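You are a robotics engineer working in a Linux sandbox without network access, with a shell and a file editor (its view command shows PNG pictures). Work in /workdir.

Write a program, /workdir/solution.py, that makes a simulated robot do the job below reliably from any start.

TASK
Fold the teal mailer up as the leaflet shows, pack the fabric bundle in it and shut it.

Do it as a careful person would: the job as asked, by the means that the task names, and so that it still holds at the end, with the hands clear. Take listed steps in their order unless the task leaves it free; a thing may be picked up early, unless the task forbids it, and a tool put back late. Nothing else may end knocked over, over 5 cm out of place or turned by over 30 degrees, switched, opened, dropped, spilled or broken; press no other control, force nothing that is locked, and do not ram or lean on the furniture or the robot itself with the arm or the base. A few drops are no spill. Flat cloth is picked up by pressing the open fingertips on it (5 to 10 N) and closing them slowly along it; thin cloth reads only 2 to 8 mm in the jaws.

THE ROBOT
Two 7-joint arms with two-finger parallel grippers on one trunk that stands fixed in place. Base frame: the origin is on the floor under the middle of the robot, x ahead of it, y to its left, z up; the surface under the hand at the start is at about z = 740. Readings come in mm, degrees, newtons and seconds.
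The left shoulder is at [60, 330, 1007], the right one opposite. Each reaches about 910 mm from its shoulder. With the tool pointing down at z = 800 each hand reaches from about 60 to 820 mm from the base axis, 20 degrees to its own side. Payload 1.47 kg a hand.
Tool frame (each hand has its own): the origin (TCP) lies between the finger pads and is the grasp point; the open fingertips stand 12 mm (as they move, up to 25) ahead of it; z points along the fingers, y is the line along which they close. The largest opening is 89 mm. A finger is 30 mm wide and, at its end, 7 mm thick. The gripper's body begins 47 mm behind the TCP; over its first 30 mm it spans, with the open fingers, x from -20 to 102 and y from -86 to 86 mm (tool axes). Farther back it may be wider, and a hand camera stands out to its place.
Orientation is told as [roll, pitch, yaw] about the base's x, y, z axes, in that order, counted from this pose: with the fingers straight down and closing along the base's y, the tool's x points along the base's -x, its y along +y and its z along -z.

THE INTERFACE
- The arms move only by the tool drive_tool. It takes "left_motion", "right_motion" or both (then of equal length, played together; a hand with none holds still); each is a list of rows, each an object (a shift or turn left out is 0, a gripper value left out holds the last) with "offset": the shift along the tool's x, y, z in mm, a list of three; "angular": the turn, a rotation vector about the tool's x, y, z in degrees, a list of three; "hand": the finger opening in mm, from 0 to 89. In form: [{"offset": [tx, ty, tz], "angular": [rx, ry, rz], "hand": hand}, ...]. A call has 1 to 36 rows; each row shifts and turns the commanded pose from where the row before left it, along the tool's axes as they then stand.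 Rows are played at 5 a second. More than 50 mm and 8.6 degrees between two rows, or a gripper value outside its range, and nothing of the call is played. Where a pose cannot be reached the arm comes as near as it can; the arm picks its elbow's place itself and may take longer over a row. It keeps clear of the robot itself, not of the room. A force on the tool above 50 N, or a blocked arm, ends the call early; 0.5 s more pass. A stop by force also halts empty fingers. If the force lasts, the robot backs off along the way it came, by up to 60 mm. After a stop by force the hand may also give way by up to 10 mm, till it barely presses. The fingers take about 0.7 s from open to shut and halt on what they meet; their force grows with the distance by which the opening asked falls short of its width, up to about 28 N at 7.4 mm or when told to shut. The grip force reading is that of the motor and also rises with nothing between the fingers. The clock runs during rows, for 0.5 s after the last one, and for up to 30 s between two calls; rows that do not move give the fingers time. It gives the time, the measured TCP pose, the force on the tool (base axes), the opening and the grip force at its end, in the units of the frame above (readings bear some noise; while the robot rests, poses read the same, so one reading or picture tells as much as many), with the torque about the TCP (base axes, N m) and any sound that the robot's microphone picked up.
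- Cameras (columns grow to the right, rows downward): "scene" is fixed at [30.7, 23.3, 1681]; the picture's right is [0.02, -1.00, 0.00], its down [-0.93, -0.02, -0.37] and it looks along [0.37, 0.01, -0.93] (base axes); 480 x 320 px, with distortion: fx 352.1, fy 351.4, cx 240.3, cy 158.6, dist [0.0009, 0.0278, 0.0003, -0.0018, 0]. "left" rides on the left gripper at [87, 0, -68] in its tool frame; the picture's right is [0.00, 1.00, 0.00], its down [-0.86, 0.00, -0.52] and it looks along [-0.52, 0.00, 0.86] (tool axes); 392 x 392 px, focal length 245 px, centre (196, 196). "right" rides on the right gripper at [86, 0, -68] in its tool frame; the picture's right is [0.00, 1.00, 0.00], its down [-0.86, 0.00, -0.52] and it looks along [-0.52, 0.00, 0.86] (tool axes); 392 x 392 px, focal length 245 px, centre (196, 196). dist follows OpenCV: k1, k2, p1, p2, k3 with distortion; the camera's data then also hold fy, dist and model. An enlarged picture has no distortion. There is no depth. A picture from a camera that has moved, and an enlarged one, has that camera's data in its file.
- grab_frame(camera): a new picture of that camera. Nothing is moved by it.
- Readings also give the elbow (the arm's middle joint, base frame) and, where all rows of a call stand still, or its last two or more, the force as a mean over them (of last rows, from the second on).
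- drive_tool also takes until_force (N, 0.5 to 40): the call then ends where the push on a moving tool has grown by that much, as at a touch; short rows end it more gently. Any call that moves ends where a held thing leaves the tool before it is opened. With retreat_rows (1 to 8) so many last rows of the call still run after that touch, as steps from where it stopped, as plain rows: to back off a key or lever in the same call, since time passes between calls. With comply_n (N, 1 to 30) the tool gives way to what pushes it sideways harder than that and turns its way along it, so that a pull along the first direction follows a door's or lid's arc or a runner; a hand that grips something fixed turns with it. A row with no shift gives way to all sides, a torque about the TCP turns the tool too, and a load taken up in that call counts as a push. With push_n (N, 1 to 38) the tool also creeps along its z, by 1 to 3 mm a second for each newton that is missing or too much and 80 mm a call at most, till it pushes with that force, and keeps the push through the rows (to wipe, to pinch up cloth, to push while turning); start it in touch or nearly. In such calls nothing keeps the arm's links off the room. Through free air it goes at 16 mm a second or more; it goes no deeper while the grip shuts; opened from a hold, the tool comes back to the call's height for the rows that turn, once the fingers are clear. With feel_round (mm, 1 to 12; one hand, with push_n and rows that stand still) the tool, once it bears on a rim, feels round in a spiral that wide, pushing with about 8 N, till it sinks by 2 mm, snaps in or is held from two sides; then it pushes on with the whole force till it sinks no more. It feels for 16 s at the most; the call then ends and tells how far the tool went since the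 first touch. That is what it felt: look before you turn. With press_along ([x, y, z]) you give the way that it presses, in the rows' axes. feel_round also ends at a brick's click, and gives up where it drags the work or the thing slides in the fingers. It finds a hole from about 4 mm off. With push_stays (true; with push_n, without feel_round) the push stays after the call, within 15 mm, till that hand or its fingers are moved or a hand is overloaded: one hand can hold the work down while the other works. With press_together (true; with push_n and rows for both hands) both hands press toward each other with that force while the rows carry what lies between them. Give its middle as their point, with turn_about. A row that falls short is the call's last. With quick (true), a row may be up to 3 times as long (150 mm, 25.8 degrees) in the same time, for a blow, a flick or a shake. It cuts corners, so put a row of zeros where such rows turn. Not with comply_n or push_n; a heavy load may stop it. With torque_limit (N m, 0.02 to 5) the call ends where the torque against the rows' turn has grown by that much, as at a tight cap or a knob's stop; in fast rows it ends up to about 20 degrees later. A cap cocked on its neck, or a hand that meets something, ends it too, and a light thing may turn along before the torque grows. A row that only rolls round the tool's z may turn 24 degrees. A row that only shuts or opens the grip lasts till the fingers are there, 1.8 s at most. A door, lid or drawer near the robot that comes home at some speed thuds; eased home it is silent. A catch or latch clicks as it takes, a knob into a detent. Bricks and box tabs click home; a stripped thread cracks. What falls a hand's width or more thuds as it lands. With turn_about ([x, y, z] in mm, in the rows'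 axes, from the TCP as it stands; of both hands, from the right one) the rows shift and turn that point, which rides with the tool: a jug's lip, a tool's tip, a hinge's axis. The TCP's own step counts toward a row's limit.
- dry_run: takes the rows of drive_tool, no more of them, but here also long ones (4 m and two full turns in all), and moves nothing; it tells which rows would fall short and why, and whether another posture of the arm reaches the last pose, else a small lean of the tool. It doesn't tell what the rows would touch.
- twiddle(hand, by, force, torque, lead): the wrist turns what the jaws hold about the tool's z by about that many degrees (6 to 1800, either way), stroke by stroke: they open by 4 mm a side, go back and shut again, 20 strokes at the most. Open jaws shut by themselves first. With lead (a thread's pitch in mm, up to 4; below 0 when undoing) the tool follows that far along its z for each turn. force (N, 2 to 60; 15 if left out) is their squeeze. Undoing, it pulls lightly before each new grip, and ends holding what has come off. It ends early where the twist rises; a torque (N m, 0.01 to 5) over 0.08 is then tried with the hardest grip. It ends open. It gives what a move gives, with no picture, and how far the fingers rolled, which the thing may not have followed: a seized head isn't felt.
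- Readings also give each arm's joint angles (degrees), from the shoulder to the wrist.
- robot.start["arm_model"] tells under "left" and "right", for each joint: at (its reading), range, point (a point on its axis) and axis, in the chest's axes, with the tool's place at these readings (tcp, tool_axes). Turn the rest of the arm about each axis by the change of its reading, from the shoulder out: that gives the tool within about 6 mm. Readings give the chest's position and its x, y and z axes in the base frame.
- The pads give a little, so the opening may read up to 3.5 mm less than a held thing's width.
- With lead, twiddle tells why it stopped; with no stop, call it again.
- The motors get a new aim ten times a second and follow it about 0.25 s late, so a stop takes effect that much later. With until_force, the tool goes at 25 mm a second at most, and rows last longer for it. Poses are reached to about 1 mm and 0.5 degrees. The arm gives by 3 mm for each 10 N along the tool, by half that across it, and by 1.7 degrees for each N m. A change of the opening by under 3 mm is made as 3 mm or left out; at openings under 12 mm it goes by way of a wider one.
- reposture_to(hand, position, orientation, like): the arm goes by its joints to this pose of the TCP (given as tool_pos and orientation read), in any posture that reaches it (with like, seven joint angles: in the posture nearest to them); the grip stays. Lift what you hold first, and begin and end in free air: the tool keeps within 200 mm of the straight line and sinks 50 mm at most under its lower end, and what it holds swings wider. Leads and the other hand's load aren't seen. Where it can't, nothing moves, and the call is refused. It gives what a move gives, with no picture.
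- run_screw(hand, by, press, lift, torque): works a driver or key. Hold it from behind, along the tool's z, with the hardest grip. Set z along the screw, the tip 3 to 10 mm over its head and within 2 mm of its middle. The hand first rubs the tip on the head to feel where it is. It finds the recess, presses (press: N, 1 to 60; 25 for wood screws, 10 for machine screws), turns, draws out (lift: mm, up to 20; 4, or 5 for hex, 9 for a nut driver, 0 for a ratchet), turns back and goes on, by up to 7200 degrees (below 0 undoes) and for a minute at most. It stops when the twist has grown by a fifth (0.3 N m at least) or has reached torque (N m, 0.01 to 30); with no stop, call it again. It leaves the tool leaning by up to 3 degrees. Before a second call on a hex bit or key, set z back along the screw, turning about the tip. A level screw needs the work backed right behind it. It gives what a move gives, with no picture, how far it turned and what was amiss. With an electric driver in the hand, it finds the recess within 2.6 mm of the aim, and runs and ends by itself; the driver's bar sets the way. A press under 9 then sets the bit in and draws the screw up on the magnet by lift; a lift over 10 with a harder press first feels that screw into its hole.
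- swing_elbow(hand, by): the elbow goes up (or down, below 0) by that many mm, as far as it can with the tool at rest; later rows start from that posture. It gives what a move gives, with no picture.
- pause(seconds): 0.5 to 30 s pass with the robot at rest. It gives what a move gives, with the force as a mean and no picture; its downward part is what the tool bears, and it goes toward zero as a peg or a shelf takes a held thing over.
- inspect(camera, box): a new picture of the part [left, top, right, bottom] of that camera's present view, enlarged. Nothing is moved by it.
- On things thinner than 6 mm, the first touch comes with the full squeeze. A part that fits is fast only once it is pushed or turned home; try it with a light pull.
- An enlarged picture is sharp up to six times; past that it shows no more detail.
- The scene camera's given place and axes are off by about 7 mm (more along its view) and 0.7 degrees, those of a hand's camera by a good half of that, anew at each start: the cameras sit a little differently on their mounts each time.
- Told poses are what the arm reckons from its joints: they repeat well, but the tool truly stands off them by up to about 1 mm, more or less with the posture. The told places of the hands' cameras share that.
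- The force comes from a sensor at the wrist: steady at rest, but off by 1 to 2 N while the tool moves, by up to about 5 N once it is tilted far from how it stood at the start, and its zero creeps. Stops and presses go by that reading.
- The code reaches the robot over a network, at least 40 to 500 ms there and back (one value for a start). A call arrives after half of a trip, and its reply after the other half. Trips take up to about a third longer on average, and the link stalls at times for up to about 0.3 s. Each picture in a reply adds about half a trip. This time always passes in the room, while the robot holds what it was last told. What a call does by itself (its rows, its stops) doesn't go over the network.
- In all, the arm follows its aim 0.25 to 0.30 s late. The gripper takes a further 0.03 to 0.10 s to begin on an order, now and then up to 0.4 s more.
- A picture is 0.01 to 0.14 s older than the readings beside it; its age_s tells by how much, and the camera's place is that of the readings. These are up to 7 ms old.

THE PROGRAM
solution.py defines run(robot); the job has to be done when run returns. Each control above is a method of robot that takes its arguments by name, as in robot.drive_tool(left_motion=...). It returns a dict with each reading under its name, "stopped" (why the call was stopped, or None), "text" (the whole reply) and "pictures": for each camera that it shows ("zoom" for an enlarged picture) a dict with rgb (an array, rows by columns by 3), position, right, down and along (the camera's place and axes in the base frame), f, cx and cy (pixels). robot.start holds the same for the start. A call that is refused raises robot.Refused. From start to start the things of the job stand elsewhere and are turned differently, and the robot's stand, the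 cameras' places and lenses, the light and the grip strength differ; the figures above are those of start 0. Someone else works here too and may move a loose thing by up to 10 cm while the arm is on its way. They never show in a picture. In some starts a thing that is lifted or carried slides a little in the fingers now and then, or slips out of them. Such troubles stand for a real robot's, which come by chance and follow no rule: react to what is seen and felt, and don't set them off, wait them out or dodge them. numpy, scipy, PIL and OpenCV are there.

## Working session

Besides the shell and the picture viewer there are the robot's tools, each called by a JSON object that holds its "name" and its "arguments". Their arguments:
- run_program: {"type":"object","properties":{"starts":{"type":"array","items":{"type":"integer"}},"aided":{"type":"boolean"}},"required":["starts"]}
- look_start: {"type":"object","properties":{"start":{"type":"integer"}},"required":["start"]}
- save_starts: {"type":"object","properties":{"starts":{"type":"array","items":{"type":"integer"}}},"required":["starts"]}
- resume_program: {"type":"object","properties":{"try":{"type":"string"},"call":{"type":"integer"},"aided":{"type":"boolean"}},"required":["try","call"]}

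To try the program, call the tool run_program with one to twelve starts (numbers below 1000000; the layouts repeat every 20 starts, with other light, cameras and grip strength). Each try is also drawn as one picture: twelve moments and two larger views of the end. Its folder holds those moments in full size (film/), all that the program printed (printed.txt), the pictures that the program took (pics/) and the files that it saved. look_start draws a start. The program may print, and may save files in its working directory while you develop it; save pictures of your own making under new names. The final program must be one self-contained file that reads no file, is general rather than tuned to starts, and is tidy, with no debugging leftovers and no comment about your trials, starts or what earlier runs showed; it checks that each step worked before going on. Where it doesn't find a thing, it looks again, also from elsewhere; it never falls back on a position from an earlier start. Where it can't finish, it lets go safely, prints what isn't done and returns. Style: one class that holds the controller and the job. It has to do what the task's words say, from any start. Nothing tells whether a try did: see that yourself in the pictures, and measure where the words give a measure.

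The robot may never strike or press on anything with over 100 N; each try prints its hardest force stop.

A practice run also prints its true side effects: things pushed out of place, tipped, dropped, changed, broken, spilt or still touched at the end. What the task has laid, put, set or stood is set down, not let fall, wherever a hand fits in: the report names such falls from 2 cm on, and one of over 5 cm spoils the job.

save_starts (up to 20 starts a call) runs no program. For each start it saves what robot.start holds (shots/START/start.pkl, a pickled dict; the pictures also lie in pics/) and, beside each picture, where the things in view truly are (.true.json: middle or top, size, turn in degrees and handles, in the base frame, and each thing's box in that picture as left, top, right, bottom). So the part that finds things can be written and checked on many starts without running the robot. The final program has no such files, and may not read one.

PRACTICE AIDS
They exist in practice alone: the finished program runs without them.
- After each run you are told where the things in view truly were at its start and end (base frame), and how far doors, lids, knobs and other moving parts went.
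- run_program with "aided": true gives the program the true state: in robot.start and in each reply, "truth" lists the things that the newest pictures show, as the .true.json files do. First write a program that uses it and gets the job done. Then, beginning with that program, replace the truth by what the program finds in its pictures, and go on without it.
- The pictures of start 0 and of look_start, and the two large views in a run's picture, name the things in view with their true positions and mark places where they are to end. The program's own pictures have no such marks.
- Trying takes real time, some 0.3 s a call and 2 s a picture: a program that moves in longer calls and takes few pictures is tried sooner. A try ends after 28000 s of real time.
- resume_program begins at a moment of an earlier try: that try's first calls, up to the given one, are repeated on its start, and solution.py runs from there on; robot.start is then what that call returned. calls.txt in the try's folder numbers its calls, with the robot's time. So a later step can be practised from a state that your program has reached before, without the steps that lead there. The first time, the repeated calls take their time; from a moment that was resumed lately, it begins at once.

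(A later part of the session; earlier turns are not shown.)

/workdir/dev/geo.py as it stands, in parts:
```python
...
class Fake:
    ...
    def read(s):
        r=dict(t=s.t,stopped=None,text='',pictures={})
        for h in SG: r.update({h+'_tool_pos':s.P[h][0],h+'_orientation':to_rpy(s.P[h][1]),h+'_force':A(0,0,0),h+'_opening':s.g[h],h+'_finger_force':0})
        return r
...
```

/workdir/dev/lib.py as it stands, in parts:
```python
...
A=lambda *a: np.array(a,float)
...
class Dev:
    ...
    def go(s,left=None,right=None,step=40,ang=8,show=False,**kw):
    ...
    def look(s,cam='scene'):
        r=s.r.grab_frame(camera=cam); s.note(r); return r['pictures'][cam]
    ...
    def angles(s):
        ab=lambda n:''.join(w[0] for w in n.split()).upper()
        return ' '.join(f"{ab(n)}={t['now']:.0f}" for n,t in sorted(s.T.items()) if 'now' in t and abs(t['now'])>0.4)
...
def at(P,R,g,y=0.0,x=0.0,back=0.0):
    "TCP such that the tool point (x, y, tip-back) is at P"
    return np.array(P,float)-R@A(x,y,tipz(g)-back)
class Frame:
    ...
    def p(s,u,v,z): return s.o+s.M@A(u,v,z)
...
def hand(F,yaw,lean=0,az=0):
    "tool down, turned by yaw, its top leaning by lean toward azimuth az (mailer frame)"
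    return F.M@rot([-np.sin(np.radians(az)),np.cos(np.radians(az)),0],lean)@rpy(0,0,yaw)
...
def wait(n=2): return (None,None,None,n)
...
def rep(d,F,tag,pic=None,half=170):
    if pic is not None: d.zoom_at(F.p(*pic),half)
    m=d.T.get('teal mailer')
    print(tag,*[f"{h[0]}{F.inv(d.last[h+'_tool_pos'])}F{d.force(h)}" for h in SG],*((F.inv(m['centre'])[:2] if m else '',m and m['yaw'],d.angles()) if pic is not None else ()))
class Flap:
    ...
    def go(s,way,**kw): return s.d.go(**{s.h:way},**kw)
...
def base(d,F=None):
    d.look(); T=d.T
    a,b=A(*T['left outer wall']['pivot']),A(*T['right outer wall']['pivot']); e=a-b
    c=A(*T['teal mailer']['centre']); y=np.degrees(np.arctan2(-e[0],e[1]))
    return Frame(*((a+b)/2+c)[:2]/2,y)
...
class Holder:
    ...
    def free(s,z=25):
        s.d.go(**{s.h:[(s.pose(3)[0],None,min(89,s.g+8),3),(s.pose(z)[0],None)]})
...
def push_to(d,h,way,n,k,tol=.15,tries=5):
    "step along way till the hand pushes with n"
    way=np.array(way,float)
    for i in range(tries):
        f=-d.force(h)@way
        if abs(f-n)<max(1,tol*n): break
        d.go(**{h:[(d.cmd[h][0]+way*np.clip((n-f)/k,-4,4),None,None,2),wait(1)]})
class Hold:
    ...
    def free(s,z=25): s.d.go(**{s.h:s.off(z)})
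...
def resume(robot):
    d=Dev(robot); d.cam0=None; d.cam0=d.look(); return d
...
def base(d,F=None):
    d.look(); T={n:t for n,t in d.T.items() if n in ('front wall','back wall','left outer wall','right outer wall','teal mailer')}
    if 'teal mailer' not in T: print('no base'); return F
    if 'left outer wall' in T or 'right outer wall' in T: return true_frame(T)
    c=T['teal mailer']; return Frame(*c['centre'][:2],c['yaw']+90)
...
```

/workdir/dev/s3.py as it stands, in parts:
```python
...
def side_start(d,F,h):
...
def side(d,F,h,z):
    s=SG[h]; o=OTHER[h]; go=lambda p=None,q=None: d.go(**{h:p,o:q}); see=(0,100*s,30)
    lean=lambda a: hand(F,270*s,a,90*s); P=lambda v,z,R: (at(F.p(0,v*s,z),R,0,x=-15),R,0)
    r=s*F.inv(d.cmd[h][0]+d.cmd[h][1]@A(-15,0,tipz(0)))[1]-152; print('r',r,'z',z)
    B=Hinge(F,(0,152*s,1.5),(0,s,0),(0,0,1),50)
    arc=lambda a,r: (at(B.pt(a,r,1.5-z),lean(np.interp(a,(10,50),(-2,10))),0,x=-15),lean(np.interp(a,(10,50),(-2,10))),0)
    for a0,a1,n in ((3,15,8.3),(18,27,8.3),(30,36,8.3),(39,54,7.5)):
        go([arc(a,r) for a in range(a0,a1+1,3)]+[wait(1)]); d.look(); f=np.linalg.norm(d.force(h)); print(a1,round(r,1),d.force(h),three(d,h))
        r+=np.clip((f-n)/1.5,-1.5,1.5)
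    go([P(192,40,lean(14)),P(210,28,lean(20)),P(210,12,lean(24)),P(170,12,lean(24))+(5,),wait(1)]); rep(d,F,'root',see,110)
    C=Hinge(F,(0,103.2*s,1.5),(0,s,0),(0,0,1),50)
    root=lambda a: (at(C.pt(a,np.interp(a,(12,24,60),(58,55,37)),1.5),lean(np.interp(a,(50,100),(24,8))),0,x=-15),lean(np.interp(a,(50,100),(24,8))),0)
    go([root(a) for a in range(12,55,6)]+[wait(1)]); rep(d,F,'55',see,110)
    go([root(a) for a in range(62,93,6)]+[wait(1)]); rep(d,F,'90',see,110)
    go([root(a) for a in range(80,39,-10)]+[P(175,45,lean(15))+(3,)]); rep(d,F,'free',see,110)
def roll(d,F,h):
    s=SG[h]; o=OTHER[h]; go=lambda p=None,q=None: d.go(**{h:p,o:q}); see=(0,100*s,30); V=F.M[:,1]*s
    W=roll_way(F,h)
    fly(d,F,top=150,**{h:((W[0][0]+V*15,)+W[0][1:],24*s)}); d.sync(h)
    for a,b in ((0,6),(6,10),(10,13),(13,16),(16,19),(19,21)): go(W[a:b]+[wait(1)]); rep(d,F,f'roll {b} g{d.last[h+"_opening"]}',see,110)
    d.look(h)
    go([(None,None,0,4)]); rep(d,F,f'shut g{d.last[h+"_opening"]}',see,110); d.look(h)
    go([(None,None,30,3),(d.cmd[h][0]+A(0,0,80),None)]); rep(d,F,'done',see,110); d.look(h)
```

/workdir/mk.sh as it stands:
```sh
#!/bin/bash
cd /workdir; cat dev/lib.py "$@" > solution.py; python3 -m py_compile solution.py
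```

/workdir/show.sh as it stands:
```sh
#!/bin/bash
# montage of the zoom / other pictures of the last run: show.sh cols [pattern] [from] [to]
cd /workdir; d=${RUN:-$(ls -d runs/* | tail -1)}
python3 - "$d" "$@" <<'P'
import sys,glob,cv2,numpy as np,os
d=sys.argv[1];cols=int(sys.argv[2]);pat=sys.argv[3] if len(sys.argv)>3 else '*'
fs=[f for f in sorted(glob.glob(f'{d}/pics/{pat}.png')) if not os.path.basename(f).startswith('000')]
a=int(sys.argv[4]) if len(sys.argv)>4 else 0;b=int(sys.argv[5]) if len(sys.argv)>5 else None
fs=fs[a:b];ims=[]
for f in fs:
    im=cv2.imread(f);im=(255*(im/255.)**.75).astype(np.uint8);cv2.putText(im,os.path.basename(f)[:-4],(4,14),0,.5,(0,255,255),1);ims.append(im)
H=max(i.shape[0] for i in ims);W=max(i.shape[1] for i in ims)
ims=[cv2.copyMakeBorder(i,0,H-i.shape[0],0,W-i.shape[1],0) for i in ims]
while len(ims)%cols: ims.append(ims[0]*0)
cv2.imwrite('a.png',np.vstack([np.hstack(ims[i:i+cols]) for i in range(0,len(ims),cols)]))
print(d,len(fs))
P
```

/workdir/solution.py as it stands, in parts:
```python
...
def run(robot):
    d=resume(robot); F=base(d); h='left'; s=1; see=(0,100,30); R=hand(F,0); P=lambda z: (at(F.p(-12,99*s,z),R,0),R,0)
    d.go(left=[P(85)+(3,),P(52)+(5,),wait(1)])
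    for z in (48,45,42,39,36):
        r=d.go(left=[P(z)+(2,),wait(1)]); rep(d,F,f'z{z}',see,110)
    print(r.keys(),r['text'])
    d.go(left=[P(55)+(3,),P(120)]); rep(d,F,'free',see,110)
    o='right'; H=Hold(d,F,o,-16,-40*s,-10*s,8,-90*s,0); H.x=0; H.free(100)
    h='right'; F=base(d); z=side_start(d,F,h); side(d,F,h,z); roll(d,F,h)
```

```bash
cd /workdir; cat runs/045_start15/printed.txt | cut -c1-260 | head -70; tail -60 runs/045_start15/calls.txt | cut -c1-160
```

```text
z48 l[-12.   98.5  75.2]F[-1.8  0.8  4.9] r[-19.3 -43.   27. ]F[-0.8 -0.3  3.2] [ 0.2 -0. ] -89.0 BW=88 FW=88 LBE=90 LFE=90 LIW=98 LOW=90 LWT=81 L=1 RBE=85 RFE=87
z45 l[-12.   98.   74.9]F[-4.3  1.1 11.1] r[-19.2 -43.   27.1]F[-0.4  0.   2.7] [ 0.2 -0. ] -89.0 BW=88 FW=88 LBE=90 LFE=90 LIW=98 LOW=90 LWT=82 L=1 RBE=85 RFE=87
z42 l[-11.9  97.8  74.2]F[-6.9  2.6 18. ] r[-19.2 -43.   27.1]F[-0.1  0.1  2.5] [ 0.2 -0. ] -89.0 BW=88 FW=88 LBE=90 LFE=90 LIW=91 LOW=91 LWT=88 L=1 RBE=85 RFE=87
z39 l[-11.7  97.6  73.7]F[-9.3  4.  23.5] r[-19.1 -43.   27.1]F[ 0.5 -0.3  2.4] [ 0.2 -0. ] -89.0 BW=88 FW=88 LBE=90 LFE=90 LIW=87 LOW=91 LWT=93 L=1 RBE=85 RFE=87
z36 l[-11.4  97.3  73.6]F[-12.5   4.   30.9] r[-19.2 -43.1  27.1]F[ 0.8 -0.3  2.2] [ 0.2 -0. ] -89.0 BW=88 FW=88 LBE=90 LFE=90 LIW=87 LOW=91 LWT=94 L=1 RBE=85 RFE=87
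dict_keys(['stopped', 'text', 't', 'left_tool_pos', 'left_orientation', 'left_force', 'left_torque', 'left_opening', 'left_finger_force', 'left_joint angles', 'left_elbow', 'right_tool_pos', 'right_orientation', 'right_force', 'right_torque', 'right_opening', 
left_tool_pos: [369.2, 160.0, 813.6]
left_orientation: [-0.3, 0.1, 1.2]
left_force: [-12.5, 4.0, 30.9]
left_torque: [0.05, 0.18, -0.01]
left_opening: 0.0
left_finger_force: 22.3
left_joint angles: [44.7, -5.8, -16.5, 152.2, -2.3, 33.3, -148.6]
left_elbow: [85.2, 325.9, 1304.0]
right_tool_pos: [364.6, 19.5, 767.1]
right_orientation: [9.1, 0.2, -8.8]
right_force: [0.8, -0.3, 2.2]
right_torque: [0.01, -0.04, 0.0]
right_opening: 0.0
right_finger_force: 22.7
right_joint angles: [38.6, 16.8, 9.1, 136.7, 8.0, 19.5, -131.3]
right_elbow: [159.9, -239.8, 1272.9]
left joints allow a turn about the tool's z of: [20.0, -320.0]
chest position: [-0.7, -0.1, 1006.9]
chest axes: [[1.0, 0.0, 0.0007], [0.0, 1.0, 0.0001], [-0.0007, -0.0001, 1.0]]
stops so far: 1, the hardest at 60 N
free l[-11.6  99.4 144.5]F[-0.4 -0.2  0. ] r[-19.1 -43.1  27. ]F[ 0.2 -0.7  2.9] [ 0.2 -0. ] -89.0 BW=88 FW=88 LFE=89 LIW=86 LOW=89 LWT=93 L=1 RBE=85 RFE=87 TF=22
reposture right 334.0 [21.8, -18.2, 5.7, 125.0, 1.7, 73.0, 115.2]
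edge l[-14.9  41.8  26.5]F[-2.   1.2 28.4] r[   0.8 -216.8   24.7]F[ 0.2 -9.   5.3]
r 46.28571428571428 z -0.9600000000000364
15 46.3 [  0.8 -10.3   1. ] [2.3, 3.7, 3.3]
27 47.7 [ 0.2 -8.   2. ] [1.8, 10.7, 10.5]
36 47.6 [ 0.3 -8.4  3. ] [0.3, 17.5, 15.4]
54 48.1 [ 0.1 -4.   1.5] [8.5, 27.2, 15.6]
STOP stopped in row 8 (left hand): the force on the tool passed its limit at 50 N (the readings
root l[-13.1  45.6  27.7]F[0.1 0.4 0.1] r[   3.1 -219.    28. ]F[0.2 0.1 3.1] [3.  7.3] -88.0 BW=88 FW=88 LBE=89 LFE=89 LIW=86 LOW=89 LWT=93 L=1 RBE=85 RIW=4 RWT=10
55 l[-14.5  45.7  27.4]F[-0.2  0.8  2.8] r[  -0.4 -151.6   49.2]F[ 0.8 -2.1  1.2] [ 4.5 27.3] -89.0 BW=88 FW=88 LBE=89 LFE=89 LIW=86 LOW=89 LWT=93 RBE=85 RFE=87 RIW=14 ROW=24 RWT=28
90 l[-14.3  45.7  27.5]F[0.2 0.3 2.1] r[   0.1 -123.4   59. ]F[ 0.  -1.6  0.9] [ 6.8 40.2] -89.0 BW=88 FW=88 LFE=89 LIW=86 LOW=89 LWT=93 L=1 RBE=85 RFE=87 RIW=12 ROW=40 RWT=26
free l[-14.3  45.7  27.4]F[-0.2  0.1  2.4] r[  -0.4 -195.7   64.1]F[ 0.5 -0.2  0.5] [ 6.8 40.2] -89.0 BW=88 FW=88 LBE=89 LFE=89 LIW=86 LOW=89 LWT=93 L=1 RBE=85 RFE=87 RIW=5 ROW=18 RWT=13
reposture right 384.4 [26.4, -18.2, 1.5, 125.1, 0.6, 73.1, -129.8]
roll 6 g54.0 l[-14.3  45.6  27.4]F[-0.1  0.   2.1] r[ -19.3 -138.2   95.2]F[ 0.  -0.3  0.8] [ 6.8 40.2] -89.0 BW=89 FW=88 LBE=89 LFE=89 LIW=86 LOW=89 LWT=93 L=1 RFE=87 RIW=5 ROW=18 RWT=13
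roll 10 g50.8 l[-14.3  45.6  27.4]F[0.  0.1 2.3] r[-17.1 -93.5  77.9]F[ 0.4 -0.4  0.7] [ 6.8 40.2] -89.0 BW=89 FW=88 LFE=89 LIW=86 LOW=89 LWT=93 L=1 RBE=85 RFE=87 RIW=5 ROW=18 RWT=13
roll 13 g53.6 l[-14.3  45.6  27.4]F[ 0.  -0.1  2.2] r[-16.5 -88.   57.2]F[ 0.1 -0.3  0.8] [ 6.8 40.2] -89.0 BW=89 FW=88 LFE=89 LIW=86 LOW=89 LWT=93 L=1 RBE=85 RFE=87 RIW=5 ROW=18 RWT=13
roll 16 g42.0 l[-14.3  45.6  27.4]F[0.  0.  2.2] r[-12.7 -90.1  44.9]F[0.2 0.  0.8] [ 6.8 40.2] -89.0 BW=89 FW=88 LFE=89 LIW=86 LOW=89 LWT=93 L=1 RBE=85 RFE=70 RIW=4 ROW=13 RWT=12
roll 19 g23.6 l[-14.2  45.6  27.4]F[ 0.  -0.2  2.2] r[-10.1 -94.7  37.5]F[0.4 0.5 1. ] [ 6.8 40.2] -89.0 BW=89 FW=88 LFE=89 LIW=86 LOW=89 LWT=93 L=1 RBE=85 RFE=46 RIW=4 ROW=6 RWT=12
roll 21 g10.4 l[-14.3  45.6  27.4]F[-0.2  0.   2.3] r[-10.1 -99.9  34.8]F[ 0.8 -0.2  0.4] [ 5.8 39.3] -89.0 BW=89 FW=88 LFE=89 LIW=86 LOW=89 LWT=93 L=1 RBE=85 RFE=34 RIW=4 ROW=4 RWT=12
shut g5.6 l[-14.5  45.3  27.4]F[-0.8 -0.7  2.4] r[ -9.6 -99.6  34.9]F[0.5 2.1 0.8] [ 5.8 38.3] -89.0 BW=89 FW=88 LFE=89 LIW=86 LOW=89 LWT=93 L=1 RBE=85 RFE=35 RIW=4 ROW=4 RWT=12
done l[-14.4  45.7  27.4]F[ 0.3 -0.1  2.2] r[ -10.7 -100.7  114.6]F[-0.3 -0.1  0.1] [ 5.8 38.3] -90.0 BW=89 FW=88 LFE=89 LIW=86 LOW=89 LWT=93 L=1 RBE=85 RFE=43 RIW=4 ROW=5 RWT=12
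146 313.2 s inspect
147 315.0 s drive_tool
148 315.5 s inspect
149 317.2 s drive_tool
150 317.7 s inspect
151 319.4 s drive_tool
152 319.9 s inspect
153 322.1 s drive_tool
154 322.6 s inspect
155 324.9 s drive_tool
156 325.4 s grab_frame
157 327.8 s drive_tool
158 334.0 s reposture_to
159 336.3 s drive_tool
160 339.1 s drive_tool
161 340.7 s drive_tool
162 342.3 s drive_tool
163 343.9 s drive_tool
164 345.4 s drive_tool
165 347.6 s drive_tool
166 349.2 s drive_tool
167 351.3 s drive_tool
168 353.5 s drive_tool
169 353.9 s grab_frame
170 356.1 s drive_tool
171 356.6 s grab_frame
172 358.5 s drive_tool
173 359.0 s grab_frame
174 361.6 s drive_tool
175 362.1 s grab_frame
176 364.8 s drive_tool
177 365.2 s inspect
178 368.2 s drive_tool
179 368.6 s inspect
180 371.2 s drive_tool
181 371.7 s inspect
182 374.4 s drive_tool
183 374.9 s inspect
184 378.6 s drive_tool
185 384.4 s reposture_to
186 386.6 s drive_tool
187 389.0 s drive_tool
188 389.4 s inspect
189 391.6 s drive_tool
190 392.0 s inspect
191 394.0 s drive_tool
192 394.5 s inspect
193 396.4 s drive_tool
194 396.9 s inspect
195 398.9 s drive_tool
196 399.4 s inspect
197 401.2 s drive_tool
198 401.6 s inspect
199 402.3 s grab_frame
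200 404.5 s drive_tool
201 404.9 s inspect
202 405.6 s grab_frame
203 408.1 s drive_tool
204 408.6 s inspect
205 409.4 s grab_frame
```

```bash
cd /workdir; cat runs/044_start15/printed.txt | cut -c1-260 | tail -40; cat dev/geo.py; cat dev/c2.py
```

```text
  est 143.2 38.4 [ 5.5  1.  13.2]
  est 146.9 38.4 [ 6.1  2.  17.5]
  est 150.0 38.6 [ 5.4  2.9 20.3]
  est 152.9 38.5 [ 6.3  2.5 24.1]
  est 156.2 38.5 [ 6.4  3.4 26.7]
  est 162.4 38.6 [ 6.5  3.  25. ]
over l[ 34.5 -10.5  24. ]F[ 6.5  3.  25. ] r[  -0.3 -172.    19.5]F[ 0.   0.5 16. ] [-1.8  0. ] -90.0 BW=161 FW=91 LBE=-72 L=-10 RBE=-72 RFE=-37 TF=1
BW=94 FW=91 LBE=-36 L=2 RBE=-36 RFE=-37 TF=1
STOP stopped in row 10 (left hand): the force on the tool passed its limit at 60 N (the reading
held l[-12.3  41.9  26.8]F[-2.4  2.  30.3] r[ 127.5 -139.1  145.1]F[-0.1  0.2  0.3]
back ear l[-12.2  41.9  26.8]F[-2.4  1.9 30.5] r[ 26.6 -74.1  47.6]F[-0.8  0.   0.3] [ 8.  -3.6] -89.0 BW=88 FW=89 LBE=-28 LFE=-37 L=1 RBE=156 RFE=-37
front ear l[-12.   41.8  26.8]F[-1.8  1.7 29.7] r[-24.6 -78.7  47.4]F[ 0.4 -0.1 -0.1] [ 9.  -3.6] -89.0 BW=87 FW=82 LBE=-28 LFE=-37 L=1 RBE=85 RFE=161
done l[-13.4  43.3 127.7]F[0.4 0.2 0.6] r[ -16.3 -176.9  146.2]F[0.  0.3 0. ] [ 8.  -3.6] -89.0 BW=87 FW=81 LFE=-37 L=1 RBE=85 RFE=87 TF=22
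reposture left 183.2 [8.3, -29.3, 1.8, 133.8, 0.9, 75.4, 100.7]
reposture right 188.6 [30.9, -20.0, -2.1, 126.7, -0.5, 73.3, -141.5]
held l[126.2 137.2  71.4]F[ 0.4 -0.4 -0.3] r[-14.8 -41.4  26.2]F[-1.8 -0.9 25.4]
back ear l[23.8 77.5 41.5]F[-0.1  0.2 -0.3] r[-14.7 -41.4  26.2]F[-1.3 -0.8 25.1] [1.2 1.6] -89.0 BW=85 FW=81 LBE=159 LFE=-37 L=1 RBE=85 RFE=87
front ear l[-28.   81.7  41.7]F[0.8 0.5 0.1] r[-14.6 -41.4  26.2]F[-1.2 -0.9 25.2] [1.2 1.6] -89.0 BW=85 FW=83 LBE=86 LFE=156 L=1 RBE=85 RFE=87
done l[-18.  179.2 141.5]F[ 0.1 -0.1 -0.3] r[-15.8 -43.3 124. ]F[0.1 0.3 0.1] [1.2 1.6] -89.0 BW=85 FW=83 LBE=86 LFE=84 L=1 RBE=85 RFE=87 TF=22
edge l[  1.4 217.4  25. ]F[1.2 7.2 3.2] r[-15.  -41.6  26.4]F[ 0.  -1.  24.7]
r 48.66178868600349 z -1.3600000000000136
15 48.7 [2.2 6.7 0.3] [3.8, 3.5, 3.0]
27 47.8 [0.8 7.6 0.9] [2.0, 10.9, 10.7]
36 47.4 [-0.1  7.3  1.8] [0.3, 18.8, 16.0]
54 46.9 [-0.2  5.   2.5] [-0.0, 29.8, 24.7]
root l[  0.1 194.3  28.5]F[-0.4  4.   3. ] r[-14.9 -41.9  26.4]F[-0.2 -1.6 24.8] [1.  0.9] -89.0 BW=85 FW=83 LBE=86 LFE=84 LIW=20 LOW=7 LWT=25 L=1 RBE=85 RFE=87
55 l[  0.2 150.9  49.5]F[0.2 1.7 0. ] r[-14.9 -41.9  26.4]F[-0.3 -1.7 25.1] [1.  0.9] -89.0 BW=85 FW=83 LBE=86 LFE=84 LIW=10 LOW=57 LWT=13 L=1 RBE=85 RFE=87
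90 l[ -0.  124.3  59.1]F[-0.1  4.5  0.6] r[-14.9 -41.9  26.4]F[-0.3 -1.9 25.5] [1.  0.9] -89.0 BW=85 FW=83 LBE=90 LFE=90 LIW=10 LOW=90 LWT=13 L=1 RBE=85 RFE=87
free l[  0.  195.9  63.9]F[ 0.3 -0.2 -0.3] r[-14.9 -41.9  26.4]F[-0.1 -1.4 24.2] [1.  0.9] -89.0 BW=85 FW=83 LBE=86 LFE=84 LIW=10 LOW=46 LWT=13 L=1 RBE=85 RFE=87
reposture left 277.0 [17.9, -29.5, -6.3, 133.9, -2.9, 75.4, -141.4]
roll 6 g54.0 l[-19.2 138.9  95.7]F[ 0.6  0.8 -0.1] r[-14.8 -41.8  26.4]F[-1.5 -2.8 26.1] [1.  0.9] -89.0 BW=85 FW=83 LBE=88 LFE=88 LIW=12 LOW=84 LWT=16 L=1 RBE=85 RFE=87
roll 10 g50.8 l[-16.4  94.1  79.5]F[0.9 1.1 1.4] r[-14.8 -41.7  26.4]F[-1.3 -2.7 26. ] [1.  0.9] -89.0 BW=85 FW=83 LBE=91 LFE=90 LIW=23 LOW=91 LWT=48 L=1 RBE=85 RFE=87
roll 13 g54.8 l[-16.4  89.7  58.6]F[0.6 2.5 0.7] r[-14.7 -41.7  26.4]F[-1.3 -2.6 25.7] [1.  0.9] -89.0 BW=84 FW=82 LBE=100 LFE=97 LIW=22 LOW=91 LWT=77 L=1 RBE=85 RFE=87
roll 16 g42.4 l[-13.9  90.8  47. ]F[-1.   1.9  3.5] r[-14.7 -41.7  26.4]F[-1.3 -2.6 25.7] [1.  0.9] -89.0 BW=84 FW=83 LBE=97 LFE=96 LIW=42 LOW=91 LWT=85 L=1 RBE=85 RFE=87
STOP stopped in row 4 (left hand): the held thing left the tool; the commanded pose is now the 
roll 19 g24.4 l[-10.8  95.8  38.3]F[-2.2  2.9  2.5] r[-14.7 -41.7  26.5]F[-1.9 -3.5 28.4] [2.  1.9] -89.0 BW=84 FW=84 LBE=89 LFE=90 LIW=66 LOW=89 LWT=92 L=1 RBE=85 RFE=87
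roll 21 g9.6 l[ -9.6 101.4  37.8]F[-2.4  6.3  6.6] r[-14.5 -41.6  26.4]F[-1.4 -2.9 27.9] [2.  1.9] -89.0 BW=84 FW=84 LBE=90 LFE=90 LIW=101 LOW=90 LWT=79 L=1 RBE=85 RFE=87
shut g9.2 l[ -9.5 101.6  37.7]F[-2.2  5.   5.3] r[-14.5 -41.6  26.4]F[-1.5 -3.3 28.2] [2.  1.9] -89.0 BW=84 FW=84 LBE=90 LFE=90 LIW=101 LOW=90 LWT=80 L=1 RBE=85 RFE=87
done l[-10.1  99.9 115.6]F[-0.1  0.5 -0.5] r[-14.4 -41.5  26.5]F[-0.1 -2.8 27.3] [2.  1.9] -89.0 BW=84 FW=84 LBE=89 LFE=89 LIW=99 LOW=89 LWT=80 L=1 RBE=85 RFE=87
"offline clearance / reach checker"
import sys; sys.path.insert(0,'/workdir/dev')
from lib import *
import kin
from scipy.spatial import cKDTree as KD
from functools import lru_cache
def shell(x,y,z,st=4):
    G=np.stack(np.meshgrid(*[np.linspace(a,b,max(2,int(abs(b-a)/st)+2)) for a,b in (x,y,z)],indexing='ij'),-1)
    m=np.ones(G.shape[:3],bool); m[1:-1,1:-1,1:-1]=False; return G[m]
@lru_cache(None)
def parts(g):
    t=tipz(g); f=[];k=[]
    for s in np.arange(0,92,3):
        w=15 if s<37 else 20
        for sg in (-1,1): (f if s<37 else k).append(shell((-w,w),(sg*(g/2 if s<60 else 10),sg*(g/2+min(41.5,6+.5*s))),(t-s,t-s),3))
    b=[shell((-20,20),(-40,40),(-47,-65))]
    for z in np.arange(65,172,5):
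        w=np.interp(z,(65,130),(24,37.5)); q=shell((-w,w),(-55,55),(-z,-z),5); b.append(q[(abs(q[:,0])>w-1)|(abs(q[:,1])>54)|(z==65)])
    b.append(shell((-48,-20),(-17,17),(-75,-120)))
    b.append(np.array([(44*np.cos(a),44*np.sin(a),-z) for z in range(172,290,6) for a in np.linspace(0,6.28,40)]))
    c=[shell((72,102),(-15,15),(-53,-85))]+[shell((x-4,x+4),(-5,5),(z,z)) for x,z in zip(np.linspace(80,37,14),np.linspace(-80,-140,14))]
    return dict(finger=np.vstack(f),knuckle=np.vstack(k),body=np.vstack(b),camera=np.vstack(c))
def cloud(p,R,g): return {n:p+q@R.T for n,q in parts(int(round(g))).items()}
def poly(P,st=2.5):
    P=np.array(P,np.float32); lo,hi=P.min(0),P.max(0)
    G=np.stack(np.meshgrid(np.linspace(lo[0],hi[0],int((hi[0]-lo[0])/st)+2),np.linspace(lo[1],hi[1],int((hi[1]-lo[1])/st)+2)),-1).reshape(-1,2)
    G=np.array([q for q in G if cv2.pointPolygonTest(P,(float(q[0]),float(q[1])),True)>-.1]); return np.c_[G,np.full(len(G),1.5)]
rect=lambda a,b,c,d:[(a,c),(b,c),(b,d),(a,d)]
PAN={'base':(None,None,None,rect(-54,54,-103,103)),'FW':('base',(-54,0),(0,1,0),rect(-101,-54,-101,101)),'BW':('base',(54,0),(0,-1,0),rect(54,101,-101,101)),
 'L':('BW',(101,0),(0,-1,0),rect(101,205.7,-93.5,93.5)),'TF':('L',(205.7,0),(0,-1,0),[(205.7,-88),(230,-88),(243,-82),(248,-70),(248,70),(243,82),(230,88),(205.7,88)])}
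for n,s in (('L',1),('R',-1)):
    ear=lambda k:[(k*58,s*100),(k*100,s*100),(k*98,s*126),(k*83,s*152),(k*61,s*152)]
    PAN.update({n+'FE':('FW',(0,s*99.8),(s,0,0),ear(-1)),n+'BE':('BW',(0,s*99.8),(s,0,0),ear(1)),
     n+'LW':('L',(0,s*92),(s,0,0),[(106,s*92),(110,s*100),(116,s*110),(126,s*120),(150,s*132),(188,s*132),(201,s*118),(201,s*92)]),
     n+'OW':('base',(0,s*103.2),(s,0,0),rect(-56,56,s*103.2,s*150.2)),n+'WT':(n+'OW',(0,s*150.2),(s,0,0),rect(-54,54,s*150.2,s*157)),
     n+'IW':(n+'WT',(0,s*157),(s,0,0),[(-53,s*157),(53,s*157),(49,s*204),(38,s*207),(-38,s*207),(-49,s*204)])})
PTS={n:poly(v[3]) for n,v in PAN.items()}
def panels(ang,F):
    T={}; out={}
    for n,(par,P,ax,_) in PAN.items():
        if par is None: T[n]=(F.M,F.o)
        else:
            Q=rot(ax,ang.get(n,0)); P=A(*P,1.5); R,t=T[par]; T[n]=(R@Q,R@(P-Q@P)+t)
        out[n]=PTS[n]@T[n][0].T+T[n][1]
    return out
def gap(a,b): return KD(b).query(a)[0].min()
def box_gap(C,ang,F,skip=()):
    P=panels(ang,F); t={n:KD(c) for n,c in C.items()}
    return min((t[n].query(q)[0].min()-1.5,n,m) for n in C for m,q in P.items() if (n,m) not in skip and m not in skip)
class Fake:
    fake=True
    def __init__(s):
        s.q={h:kin.ik(h,A(400,SG[h]*230,980),R0,[18,-10,0,130,0,60,-162])[0] for h in SG}; s.P={h:(A(400,SG[h]*230,980),R0) for h in SG}; s.g={h:89 for h in SG}
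        s.t=0; s.reset(); s.start=s.read()
    box=None
    def setbox(s,ang,F,skip=()):
        P={n:q for n,q in panels(ang,F).items() if n not in skip}; s.box=(KD(np.vstack(list(P.values()))),np.concatenate([[n]*len(q) for n,q in P.items()]))
    def reset(s): s.w={}
    def worst(s,k,v):
        if k not in s.w or v<s.w[k]: s.w[k]=v
    def read(s):
        r=dict(t=s.t,stopped=None,text='',pictures={})
        for h in SG: r.update({h+'_tool_pos':s.P[h][0],h+'_orientation':to_rpy(s.P[h][1]),h+'_force':A(0,0,0),h+'_opening':s.g[h],h+'_finger_force':0})
        return r
    def drive_tool(s,left_motion=None,right_motion=None,**kw):
        M={h:m for h,m in (('left',left_motion),('right',right_motion)) if m}
        for i in range(len(next(iter(M.values())))):
            for h,m in M.items():
                p,R=s.P[h]; s.P[h]=(p+R@A(*m[i]['offset']),R@Rot.from_rotvec(m[i]['angular'],degrees=True).as_matrix()); s.g[h]=m[i].get('hand',s.g[h])
                s.q[h],ep,er=kin.ik(h,*s.P[h],s.q[h],45); lo,hi=np.array(kin.S['arm_model'][h]['range']).T; mg=np.minimum(s.q[h]-lo,hi-s.q[h])
                s.worst('ik '+h[0],(-round(ep+er,1),)); s.worst('joint '+h[0],(round(mg.min()),int(mg.argmin())+1))
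            C={h:cloud(*s.P[h],s.g[h]) for h in SG}; s.t+=.2
            if np.linalg.norm(s.P['left'][0]-s.P['right'][0])<330:
                t={n:KD(c) for n,c in C['left'].items()}
                s.worst('hands',min((round(t[n].query(c[::2])[0].min()),n,m) for n in t for m,c in C['right'].items()))
            if s.box:
                for h in M:
                    for n,c in C[h].items():
                        D,I=s.box[0].query(c[::2],distance_upper_bound=9)
                        for m in set(s.box[1][I[D<9]]): s.worst(f'{h[0]}.{n}-{m}',(round(D[D<9][s.box[1][I[D<9]]==m].min()-1.5),))
            for h in SG: s.worst('table',min((round(c[:,2].min()-740),h[0],n) for n,c in C[h].items() if n!='finger'))
        s.t+=1; return s.read()
    def reposture_to(s,hand,position,orientation,like):
        s.P[hand]=(A(*position),rpy(*orientation)); s.q[hand]=kin.ik(hand,*s.P[hand],like)[0]; s.t+=3; return s.read()
    def report(s,tag): print(tag,f't{s.t:.0f}',*[f'{k}:{",".join(map(str,v))}' for k,v in sorted(s.w.items()) if not(k[:2]=='ik' and v[0]>-1) and not(k[0]=='j' and v[0]>15) and not(k=='hands' and v[0]>40) and not(k=='table' and v[0]>30)]); s.reset()
def place(d,h,p,yaw):
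    d.go(**{h:turn_way(d,h,p,cur_yaw(d,h),yaw)}); d.r.reset()
def offline(*files):
    G=dict(globals())
    for f in files: exec(open('/workdir/dev/'+f).read(),G)
    import lib
    nop=lambda *a,**k: None
    G.update(push_to=nop,bear=nop,rep=lambda d,F,tag,*a:d.r.report(tag),base=lambda d,F=None:d.F,variant=lambda:0); lib.Hold.firm=nop; lib.Dev.look=nop
    d=Dev(Fake()); return G,d
from geo import *
G,d=offline('s1.py','s2.py','s3.py'); d.F=F=Frame(368,60,-3); G['three']=lambda *a:0
d.r.setbox(dict(FW=90,BW=90,L=5),F,skip=('LBE','LFE','RBE','RFE'))
for h in ('right','left'): G['ears'](d,F,h)
d.r.setbox(dict(FW=90,BW=90,L=5,LBE=86,LFE=86,RBE=86,RFE=86),F,skip=('LOW','LIW','LWT','ROW','RIW','RWT'))
for h in ('left','right'): z=G['side_start'](d,F,h); G['side'](d,F,h,z); G['roll'](d,F,h)
for k in (1,-1):
  for w in G['ear_way'](F,'left',k)[:3]:
    print(F.inv(w[0]+w[1][:,2]*25),box_gap(cloud(*w),dict(FW=88,BW=88,L=5,LBE=-42,LFE=-42),F))
```

```bash
cd /workdir
python3 - <<'E'
s=open('dev/s3.py').read()
s=s.replace("go([P(192,40,lean(14)),P(210,28,lean(20)),P(210,12,lean(24)),P(170,12,lean(24))+(5,),wait(1)])","go([P(180,28,lean(18))+(3,),P(171,12,lean(24))+(4,),wait(1)])")
s=s.replace("""    d.look(h)
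    go([(None,None,0,4)]); rep(d,F,f'shut g{d.last[h+"_opening"]}',see,110); d.look(h)
    go([(None,None,30,3),(d.cmd[h][0]+A(0,0,80),None)]); rep(d,F,'done',see,110); d.look(h)
""","""    R=hand(F,0); P=lambda z: (at(F.p(-12,99*s,z),R,0),R,0)
    go([(None,None,30,3),(d.cmd[h][0]+A(0,0,50),None),P(60)+(4,),P(42)+(4,),wait(1)]); push_to(d,h,(0,0,-1),24,2.3); rep(d,F,'seat',see,110)
    go([P(55)+(3,),P(120)]); rep(d,F,'done',see,110)
""").replace("((0,6),(6,10),(10,13),(13,16),(16,19),(19,21))","((0,10),(10,16),(16,21))")
open('dev/s3.py','w').write(s)
E
cat > dev/m.py <<'E'
def run(robot):
    d=resume(robot); h='right'; F=base(d); z=side_start(d,F,h); side(d,F,h,z); roll(d,F,h)
    s=-1; H=Hold(d,F,'left',-16,-40*s,-10*s,8,-90*s,0); H.x=0; H.free(100); d.look(); print(d.angles())
E
./mk.sh dev/s1.py dev/s2.py dev/s3.py dev/m.py; cat dev/kin.py; grep -l -i bundle runs/*/printed.txt | head; grep -n -i -B2 -A12 'bundle' dev/e*.py | head -50
```

```text
import pickle, numpy as np
from lib import *
S=pickle.load(open('/workdir/shots/1/start.pkl','rb'))
CH=A(0,0,1007)
def fk(h,q):
    m=S['arm_model'][h]; R=np.eye(3); t=np.zeros(3); P=[];W=[]
    for i in range(7):
        p=R@A(*m['point'][i])+t; w=R@A(*m['axis'][i]); P.append(p+CH); W.append(w)
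        Q=rot(w,q[i]-m['at'][i]); R=Q@R; t=Q@(t-p)+p
    return R@A(*m['tcp'])+t+CH, R@np.array(m['tool_axes']).T, np.array(P), np.array(W)
NOM={'left':A(30,-5,0,112,0,72,-150),'right':A(30,-5,0,112,0,72,-150)}
def ik(h,p,R,q0,it=200):
    m=S['arm_model'][h]; lo,hi=np.array(m['range']).T; q=np.array(q0,float)
    for k in range(it):
        t,Q,P,W=fk(h,q)
        e=np.r_[(p-t)/300,Rot.from_matrix(R@Q.T).as_rotvec()]
        if np.abs(e).max()<2e-4 and k>5: break
        J=np.vstack([np.cross(W,t-P).T/300,W.T])
        Ji=J.T@np.linalg.inv(J@J.T+1e-3*np.eye(6))
        z=(q-(lo+hi)/2)/((hi-lo)/2); push=-0.02*z**7 if k<it-30 else 0*z
        dq=Ji@e+(np.eye(7)-Ji@J)@push
        q=np.clip(q+np.degrees(dq)*min(1,.3/max(1e-9,np.abs(dq).max())),lo,hi)
    return q,np.linalg.norm(p-t),np.degrees(np.linalg.norm(e[3:]))
def track(h,poses,q0):
    q=np.array(q0,float); p,R=fk(h,q)[:2]; out=[]
    for p1,R1 in poses:
        rv=Rot.from_matrix(R.T@R1).as_rotvec(); n=max(1,int(max(np.linalg.norm(p1-p)/60,np.degrees(np.linalg.norm(rv))/15)))
        for i in range(1,n+1): q,ep,er=ik(h,p+(p1-p)*i/n,R@Rot.from_rotvec(rv*i/n).as_matrix(),q,60)
        out.append((q.copy(),ep,er)); p,R=p1,R1
    return out
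runs/002_start1/printed.txt
runs/003_start1/printed.txt
dev/e9.py-2-    d=Dev(robot); home(d); d.look()
dev/e9.py-3-    print(d.last['left_joint angles'],d.last['right_joint angles'])
dev/e9.py:4:    F=true_frame(d.T); b=d.T['fabric bundle']; B=A(*b['centre'])
dev/e9.py-5-    yaw=-((-b['yaw']+10)%180-10)
dev/e9.py-6-    d.go(right=turn_way(d,'right',B+[0,0,90],0,yaw,80)+[(A(B[0],B[1],764),None,None,4)])
dev/e9.py-7-    d.go(right=[(None,None,30,6)]); d.st('grip'); print(d.last['right_finger_force'])
dev/e9.py-8-    d.go(right=[(A(B[0],B[1],774),None),(A(490,-280,774),rpy(0,0,-90),None,8),(A(490,-280,764),None,None,3),(None,None,80,4),(A(490,-280,900),None),(A(400,-230,980),rpy(0,0,0))])
dev/e9.py-9-    # drag
dev/e9.py-10-    G=Frame(335,20,0); R=hand(F,0); g=85
dev/e9.py-11-    d.go(left=[(at(F.p(0,0,60),R,g),R,g),(at(F.p(0,0,5),R,g),None,None,4)])
dev/e9.py-12-    push(d,'left',10); d.st('press')
dev/e9.py-13-    z=d.cmd['left'][0][2]
dev/e9.py-14-    H=Frame(345,60,20)
dev/e9.py-15-    d.go(left=[(A(*H.p(0,0,0)[:2],z-2),hand(H,0),None,10)]); d.look(); d.st('half')
dev/e9.py-16-    d.go(left=[(A(*G.p(0,0,0)[:2],z-2),hand(G,0),None,10)]); d.st('drag')
```

{"name": "resume_program", "arguments": {"try": "045_start15", "call": 158, "aided": true}}

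```text
start 15: the program ran to its end; ended at 410 s after 42 calls; force stops 0; side effects: none; picture: runs/046_start15/film.png
truly, at the start (base frame, mm): teal mailer middle [398.0, 80.0, 741.0], turned -92.0 degrees; fabric bundle middle [529.0, -235.0, 755.0], turned 160.0 degrees; teal mailer inside top [402.0, 80.0, 743.0], turned -92.0 degrees; teal mailer left outer wall middle [402.0, 207.0, 741.0], turned to 0.0 degrees (shut 90.0, open 0.0); teal mailer left back ear middle [478.0, 201.0, 741.0], turned to 0.0 degrees (shut 90.0, open 0.0); teal mailer left wall top middle [403.0, 234.0, 741.0], turned to 0.0 degrees (shut 90.0, open 0.0); teal mailer left inner wall middle [403.0, 260.0, 741.0], turned to 0.0 degrees (shut 90.0, open 0.0); teal mailer left front ear middle [325.0, 206.0, 741.0], turned to -0.0 degrees (shut 90.0, open 0.0); teal mailer back wall middle [475.0, 78.0, 741.0], turned to -0.0 degrees (shut 90.0, open 0.0); teal mailer right inner wall middle [392.0, -100.0, 741.0], turned to 0.0 degrees (shut 90.0, open 0.0); teal mailer left lid wing middle [556.0, 184.0, 741.0], turned to 0.0 degrees (shut 90.0, open 0.0); teal mailer right wall top middle [393.0, -74.0, 741.0], turned to 0.0 degrees (shut 90.0, open 0.0); teal mailer front wall middle [320.0, 83.0, 741.0], turned to 0.0 degrees (shut 90.0, open 0.0); teal mailer right back ear middle [470.0, -45.0, 741.0], turned to 0.0 degrees (shut 90.0, open 0.0); teal mailer right outer wall middle [394.0, -47.0, 741.0], turned to 0.0 degrees (shut 90.0, open 0.0); teal mailer lid middle [551.0, 75.0, 741.0], turned to -0.0 degrees (shut 90.0, open 0.0)
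truly, at the end (base frame, mm): teal mailer middle [386.0, 61.0, 741.0], turned -89.0 degrees; fabric bundle middle [529.0, -235.0, 755.0], turned 160.0 degrees; teal mailer inside top [390.0, 61.0, 743.0], turned -89.0 degrees; teal mailer right lid wing middle [444.0, -47.0, 843.0], turned to 0.1 degrees (shut 90.0, open 0.0); teal mailer right inner wall middle [388.0, -52.0, 799.0], turned to 33.3 degrees (shut 90.0, open 0.0); teal mailer lid middle [442.0, 62.0, 841.0], turned to 0.7 degrees (shut 90.0, open 0.0); teal mailer tuck flap middle [436.0, 62.0, 912.0], turned to 21.4 degrees (shut 90.0, open 0.0); teal mailer left wall top middle [384.0, 161.0, 788.0], turned to 93.1 degrees (shut 90.0, open 0.0); teal mailer left lid wing middle [440.0, 171.0, 843.0], turned to 0.1 degrees (shut 90.0, open 0.0); teal mailer right wall top middle [388.0, -71.0, 781.0], turned to 56.3 degrees (shut 90.0, open 0.0); teal mailer left inner wall middle [384.0, 157.0, 765.0], turned to 86.0 degrees (shut 90.0, open 0.0); teal mailer front wall middle [331.0, 60.0, 765.0], turned to 88.3 degrees (shut 90.0, open 0.0); teal mailer left front ear middle [353.0, 160.0, 764.0], turned to 89.4 degrees (shut 90.0, open 0.0); teal mailer left outer wall middle [384.0, 164.0, 765.0], turned to 89.4 degrees (shut 90.0, open 0.0); teal mailer right front ear middle [356.0, -41.0, 764.0], turned to 87.2 degrees (shut 90.0, open 0.0); teal mailer right outer wall middle [388.0, -57.0, 760.0], turned to 50.8 degrees (shut 90.0, open 0.0)
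truly, parts that move: teal mailer left outer wall turns from 90 (shut) to 0 (open) degrees: 0 at the start, 0 to 90.6 on the way, 89.4 at the end; teal mailer left back ear turns from 90 (shut) to 0 (open) degrees: 0 at the start, 0 to 0 on the way, 0 at the end; teal mailer left wall top turns from 90 (shut) to 0 (open) degrees: 0 at the start, 0 to 93.7 on the way, 93.1 at the end; teal mailer left inner wall turns from 90 (shut) to 0 (open) degrees: 0 at the start, 0 to 98.1 on the way, 86 at the end; teal mailer left front ear turns from 90 (shut) to 0 (open) degrees: -0 at the start, -0 to 90.1 on the way, 89.4 at the end; teal mailer back wall turns from 90 (shut) to 0 (open) degrees: -0 at the start, -0 to 88.4 on the way, 88.4 at the end; teal mailer right inner wall turns from 90 (shut) to 0 (open) degrees: 0 at the start, 0 to 63.8 on the way, 33.3 at the end; teal mailer left lid wing turns from 90 (shut) to 0 (open) degrees: 0 at the start, 0 to 0.1 on the way, 0.1 at the end
edge l[-14.4  42.1  26.6]F[-0.5  1.9 24.2] r[  -0.4 -217.1   24.7]F[ 0.3 -7.5  7.8]
r 48.61720618981312 z -2.0
15 48.6 [ 1.1 -5.6  0.7] [3.8, 2.5, 2.0]
27 47.1 [ 1.2 -9.7  2.2] [2.4, 9.6, 9.3]
36 48.3 [ 0.9 -8.3  2.4] [3.0, 13.8, 13.3]
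54 48.5 [ 0.3 -4.8  2.7] [0.9, 35.3, 15.4]
root l[-14.2  42.4  26.6]F[-0.7  2.3 24.3] r[  -0.4 -194.8   28.5]F[ 0.  -3.3  1.7] [ 1.8 -0.6] -89.0 BW=88 FW=88 LFE=89 LIW=86 LOW=89 LWT=93 L=1 RBE=85 RFE=87 RIW=12 ROW=8 RWT=31
55 l[-14.2  42.4  26.6]F[-0.6  2.2 24.3] r[  -0.2 -151.1   50.2]F[ 0.9 -2.3  0.5] [ 1.8 -0.6] -89.0 BW=88 FW=88 LFE=89 LIW=86 LOW=89 LWT=93 L=1 RBE=86 RFE=87 RIW=4 ROW=57 RWT=16
90 l[-14.2  42.4  26.6]F[-0.5  2.4 24.2] r[  -0.6 -123.8   59.4]F[-0.9 -5.5  1.3] [ 1.8 -0.6] -89.0 BW=88 FW=88 LFE=89 LIW=86 LOW=89 LWT=93 L=1 RBE=90 RFE=90 RIW=4 ROW=90 RWT=16
free l[-14.2  42.4  26.6]F[-0.4  2.5 24. ] r[  -0.8 -195.4   65.3]F[ 0.2 -0.4  0.6] [ 1.8 -0.6] -89.0 BW=88 FW=88 LFE=89 LIW=86 LOW=89 LWT=93 L=1 RBE=85 RFE=87 RIW=4 ROW=46 RWT=16
reposture right 383.1 [27.5, -18.3, 0.7, 125.2, 0.0, 73.0, -129.5]
roll 10 g50.4 l[-14.3  42.2  26.6]F[-0.2  2.  23.8] r[-16.7 -94.   79.8]F[ 0.4 -1.5  1.7] [ 1.8 -0.6] -89.0 BW=88 FW=88 LFE=89 LIW=86 LOW=89 LWT=93 L=1 RBE=90 RFE=90 RIW=14 ROW=90 RWT=54
STOP stopped in row 7 (right hand): the held thing left the tool; the commanded pose is now the
roll 16 g40.4 l[-14.   42.3  26.6]F[-0.3  2.7 26.2] r[-13.  -91.3  46.4]F[-2.6 -1.7  3.8] [ 1.8 -0.6] -89.0 BW=88 FW=88 LFE=89 LIW=86 LOW=89 LWT=93 L=1 RBE=90 RFE=90 RIW=29 ROW=90 RWT=99
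roll 21 g21.2 l[-13.9  42.2  26.6]F[ 0.1  2.  26.2] r[-10.1 -95.6  41. ]F[-5.7  2.8 10.2] [ 1.8 -0.6] -89.0 BW=88 FW=88 LFE=89 LIW=86 LOW=89 LWT=93 L=1 RBE=89 RFE=89 RIW=64 ROW=89 RWT=96
seat l[-13.8  42.1  26.6]F[ 0.6  2.2 25.5] r[-11.3 -98.5  73.2]F[-7.3 -5.8 22.4] [ 2.8 -0.7] -89.0 BW=88 FW=88 LFE=89 LIW=86 LOW=89 LWT=93 L=1 RBE=95 RFE=96 RIW=50 ROW=52 RWT=71
done l[-13.7  42.1  26.6]F[ 0.   2.6 26.3] r[-11.4 -99.6 144.7]F[ 0.1 -0.5  1. ] [ 2.8 -0.7] -89.0 BW=88 FW=88 LFE=89 LIW=86 LOW=89 LWT=93 L=1 RFE=87 RIW=33 RWT=56 TF=21
FW=88 LFE=89 LIW=86 LOW=89 LWT=93 L=1 RBE=85 RFE=87 RIW=33 ROW=51 RWT=56 TF=21
```

```bash
cd /workdir; ./show.sh 3 '*zoom*'; tail -22 runs/046_start15/log.txt | cut -c1-170; cat runs/046_start15/calls.txt | tail -24 | tr '\n' ';'
```

```text
runs/046_start15 9
4 t343.7 l* [ 6.3 -3.7 11.7] F[-0.8  1.5 24. ] g0.0 r  [-0.2 -0.1  0.7] F[-0.1  0.1  0.8] g0.0
5 t345.9 l  [ 6.3 -3.7 11.7] F[-0.8  1.7 23.9] g0.0 r* [-0.   1.1  1.8] F[ 0.4 -0.3  3. ] g0.0
6 t348.0 l  [ 6.3 -3.7 11.7] F[-0.4  1.9 24.1] g0.0 r* [-0.3 -4.5  1.8] F[ -1.3 -11.3   9.8] g0.0
7 t349.6 l  [ 6.3 -3.7 11.7] F[-0.5  1.9 24.2] g0.0 r* [-0.4 -2.3  1.8] F[ 0.3 -7.5  7.8] g0.0
8 t351.8 l  [ 6.3 -3.6 11.7] F[-0.7  2.1 24.1] g0.0 r* [-1.  -2.2 -0.6] F[ 1.1 -5.6  0.7] g0.0
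9 t354.4 l  [ 6.3 -3.6 11.7] F[-0.7  2.1 24.1] g0.0 r* [-1.1 -3.9 -0.2] F[ 1.2 -9.7  2.2] g0.0
10 t356.8 l  [ 6.3 -3.5 11.7] F[-0.5  2.4 24.1] g0.0 r* [-1.  -3.6 -0.5] F[ 0.9 -8.3  2.4] g0.0
11 t359.8 l  [ 6.3 -3.4 11.7] F[-0.7  2.4 24.2] g0.0 r* [-1.2 -1.5 -0.1] F[ 0.3 -4.8  2.7] g0.0
12 t363.0 l  [ 6.4 -3.4 11.7] F[-0.7  2.3 24.3] g0.0 r* [-0.4 -0.1  0.3] F[ 0.  -3.3  1.7] g0.0
13 t366.4 l  [ 6.4 -3.4 11.7] F[-0.6  2.2 24.3] g0.0 r* [-0.2  0.   0.5] F[ 0.9 -2.3  0.5] g0.0
14 t369.4 l  [ 6.4 -3.4 11.7] F[-0.5  2.4 24.2] g0.0 r* [-0.6 -1.2 -0.3] F[-0.9 -5.5  1.3] g0.0
15 t372.6 l  [ 6.4 -3.4 11.7] F[-0.4  2.5 24. ] g0.0 r* [-0.8  0.3  0.7] F[ 0.2 -0.4  0.6] g0.0
16 t377.2 l  [ 6.4 -3.4 11.7] F[-0.4  2.  24.7] g0.0 r* [-1.2  0.9  1. ] F[ 0.  -0.4  0.3] g0.0
17 t385.5 l  [ 6.4 -3.5 11.7] F[-0.7  1.4 24.5] g0.0 r* [-0.6  0.6 -0.1] F[ 0.3 -0.1  0.5] g54.0
18 t388.6 l  [ 6.4 -3.6 11.7] F[-0.2  2.  23.8] g0.0 r* [ 0.3 -0.1  1.1] F[ 0.4 -1.5  1.7] g50.4
19 t392.2 l  [ 6.6 -3.3 12.8] F[-0.9  1.6  3.4] g0.0 r* [-1.1 -0.5  1.8] F[ 0.2 -0.6  1.4] g40.8
20 t393.8 l* [ 6.7 -3.5 11.7] F[-0.3  2.7 26.2] g0.0 r* [-0.  -1.   0.8] F[-2.6 -1.7  3.8] g40.4
21 t396.6 l  [ 6.8 -3.6 11.7] F[ 0.1  2.  26.2] g0.0 r* [-0.2  4.4  5.5] F[-5.7  2.8 10.2] g21.2
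22 t402.3 l  [ 6.9 -3.7 11.7] F[ 0.5  2.1 25.5] g0.0 r* [ 0.8 -0.1  7. ] F[-5.2 -5.5 17.7] g0.0
23 t403.9 l  [ 6.9 -3.7 11.7] F[ 0.6  2.2 25.5] g0.0 r* [0.7 0.6 9.6] F[-7.3 -5.8 22.4] g0.0
24 t406.6 l  [ 7.  -3.7 11.7] F[ 0.   2.6 26.3] g0.0 r* [ 0.6 -0.6  0.3] F[ 0.1 -0.5  1. ] g0.0
25 t409.4 l* [ 0.2 -0.1 -1.6] F[-0.4  0.2 -0.4] g8.0 r  [ 0.9 -0.5 -0.6] F[-0.3 -0.6  0.5] g0.0
177 363.4 s inspect;178 366.4 s drive_tool;179 366.8 s inspect;180 369.4 s drive_tool;181 369.8 s inspect;182 372.6 s drive_tool;183 373.0 s inspect;184 377.2 s drive_tool;185 383.1 s reposture_to;186 385.5 s drive_tool;187 388.6 s drive_tool;188 389.1 s inspect;189 392.2 s drive_tool;190 393.8 s drive_tool;191 394.2 s inspect;192 396.6 s drive_tool;193 397.0 s inspect;194 402.3 s drive_tool;195 403.9 s drive_tool;196 404.3 s inspect;197 406.6 s drive_tool;198 407.0 s inspect;199 409.4 s drive_tool;200 409.9 s grab_frame;
```

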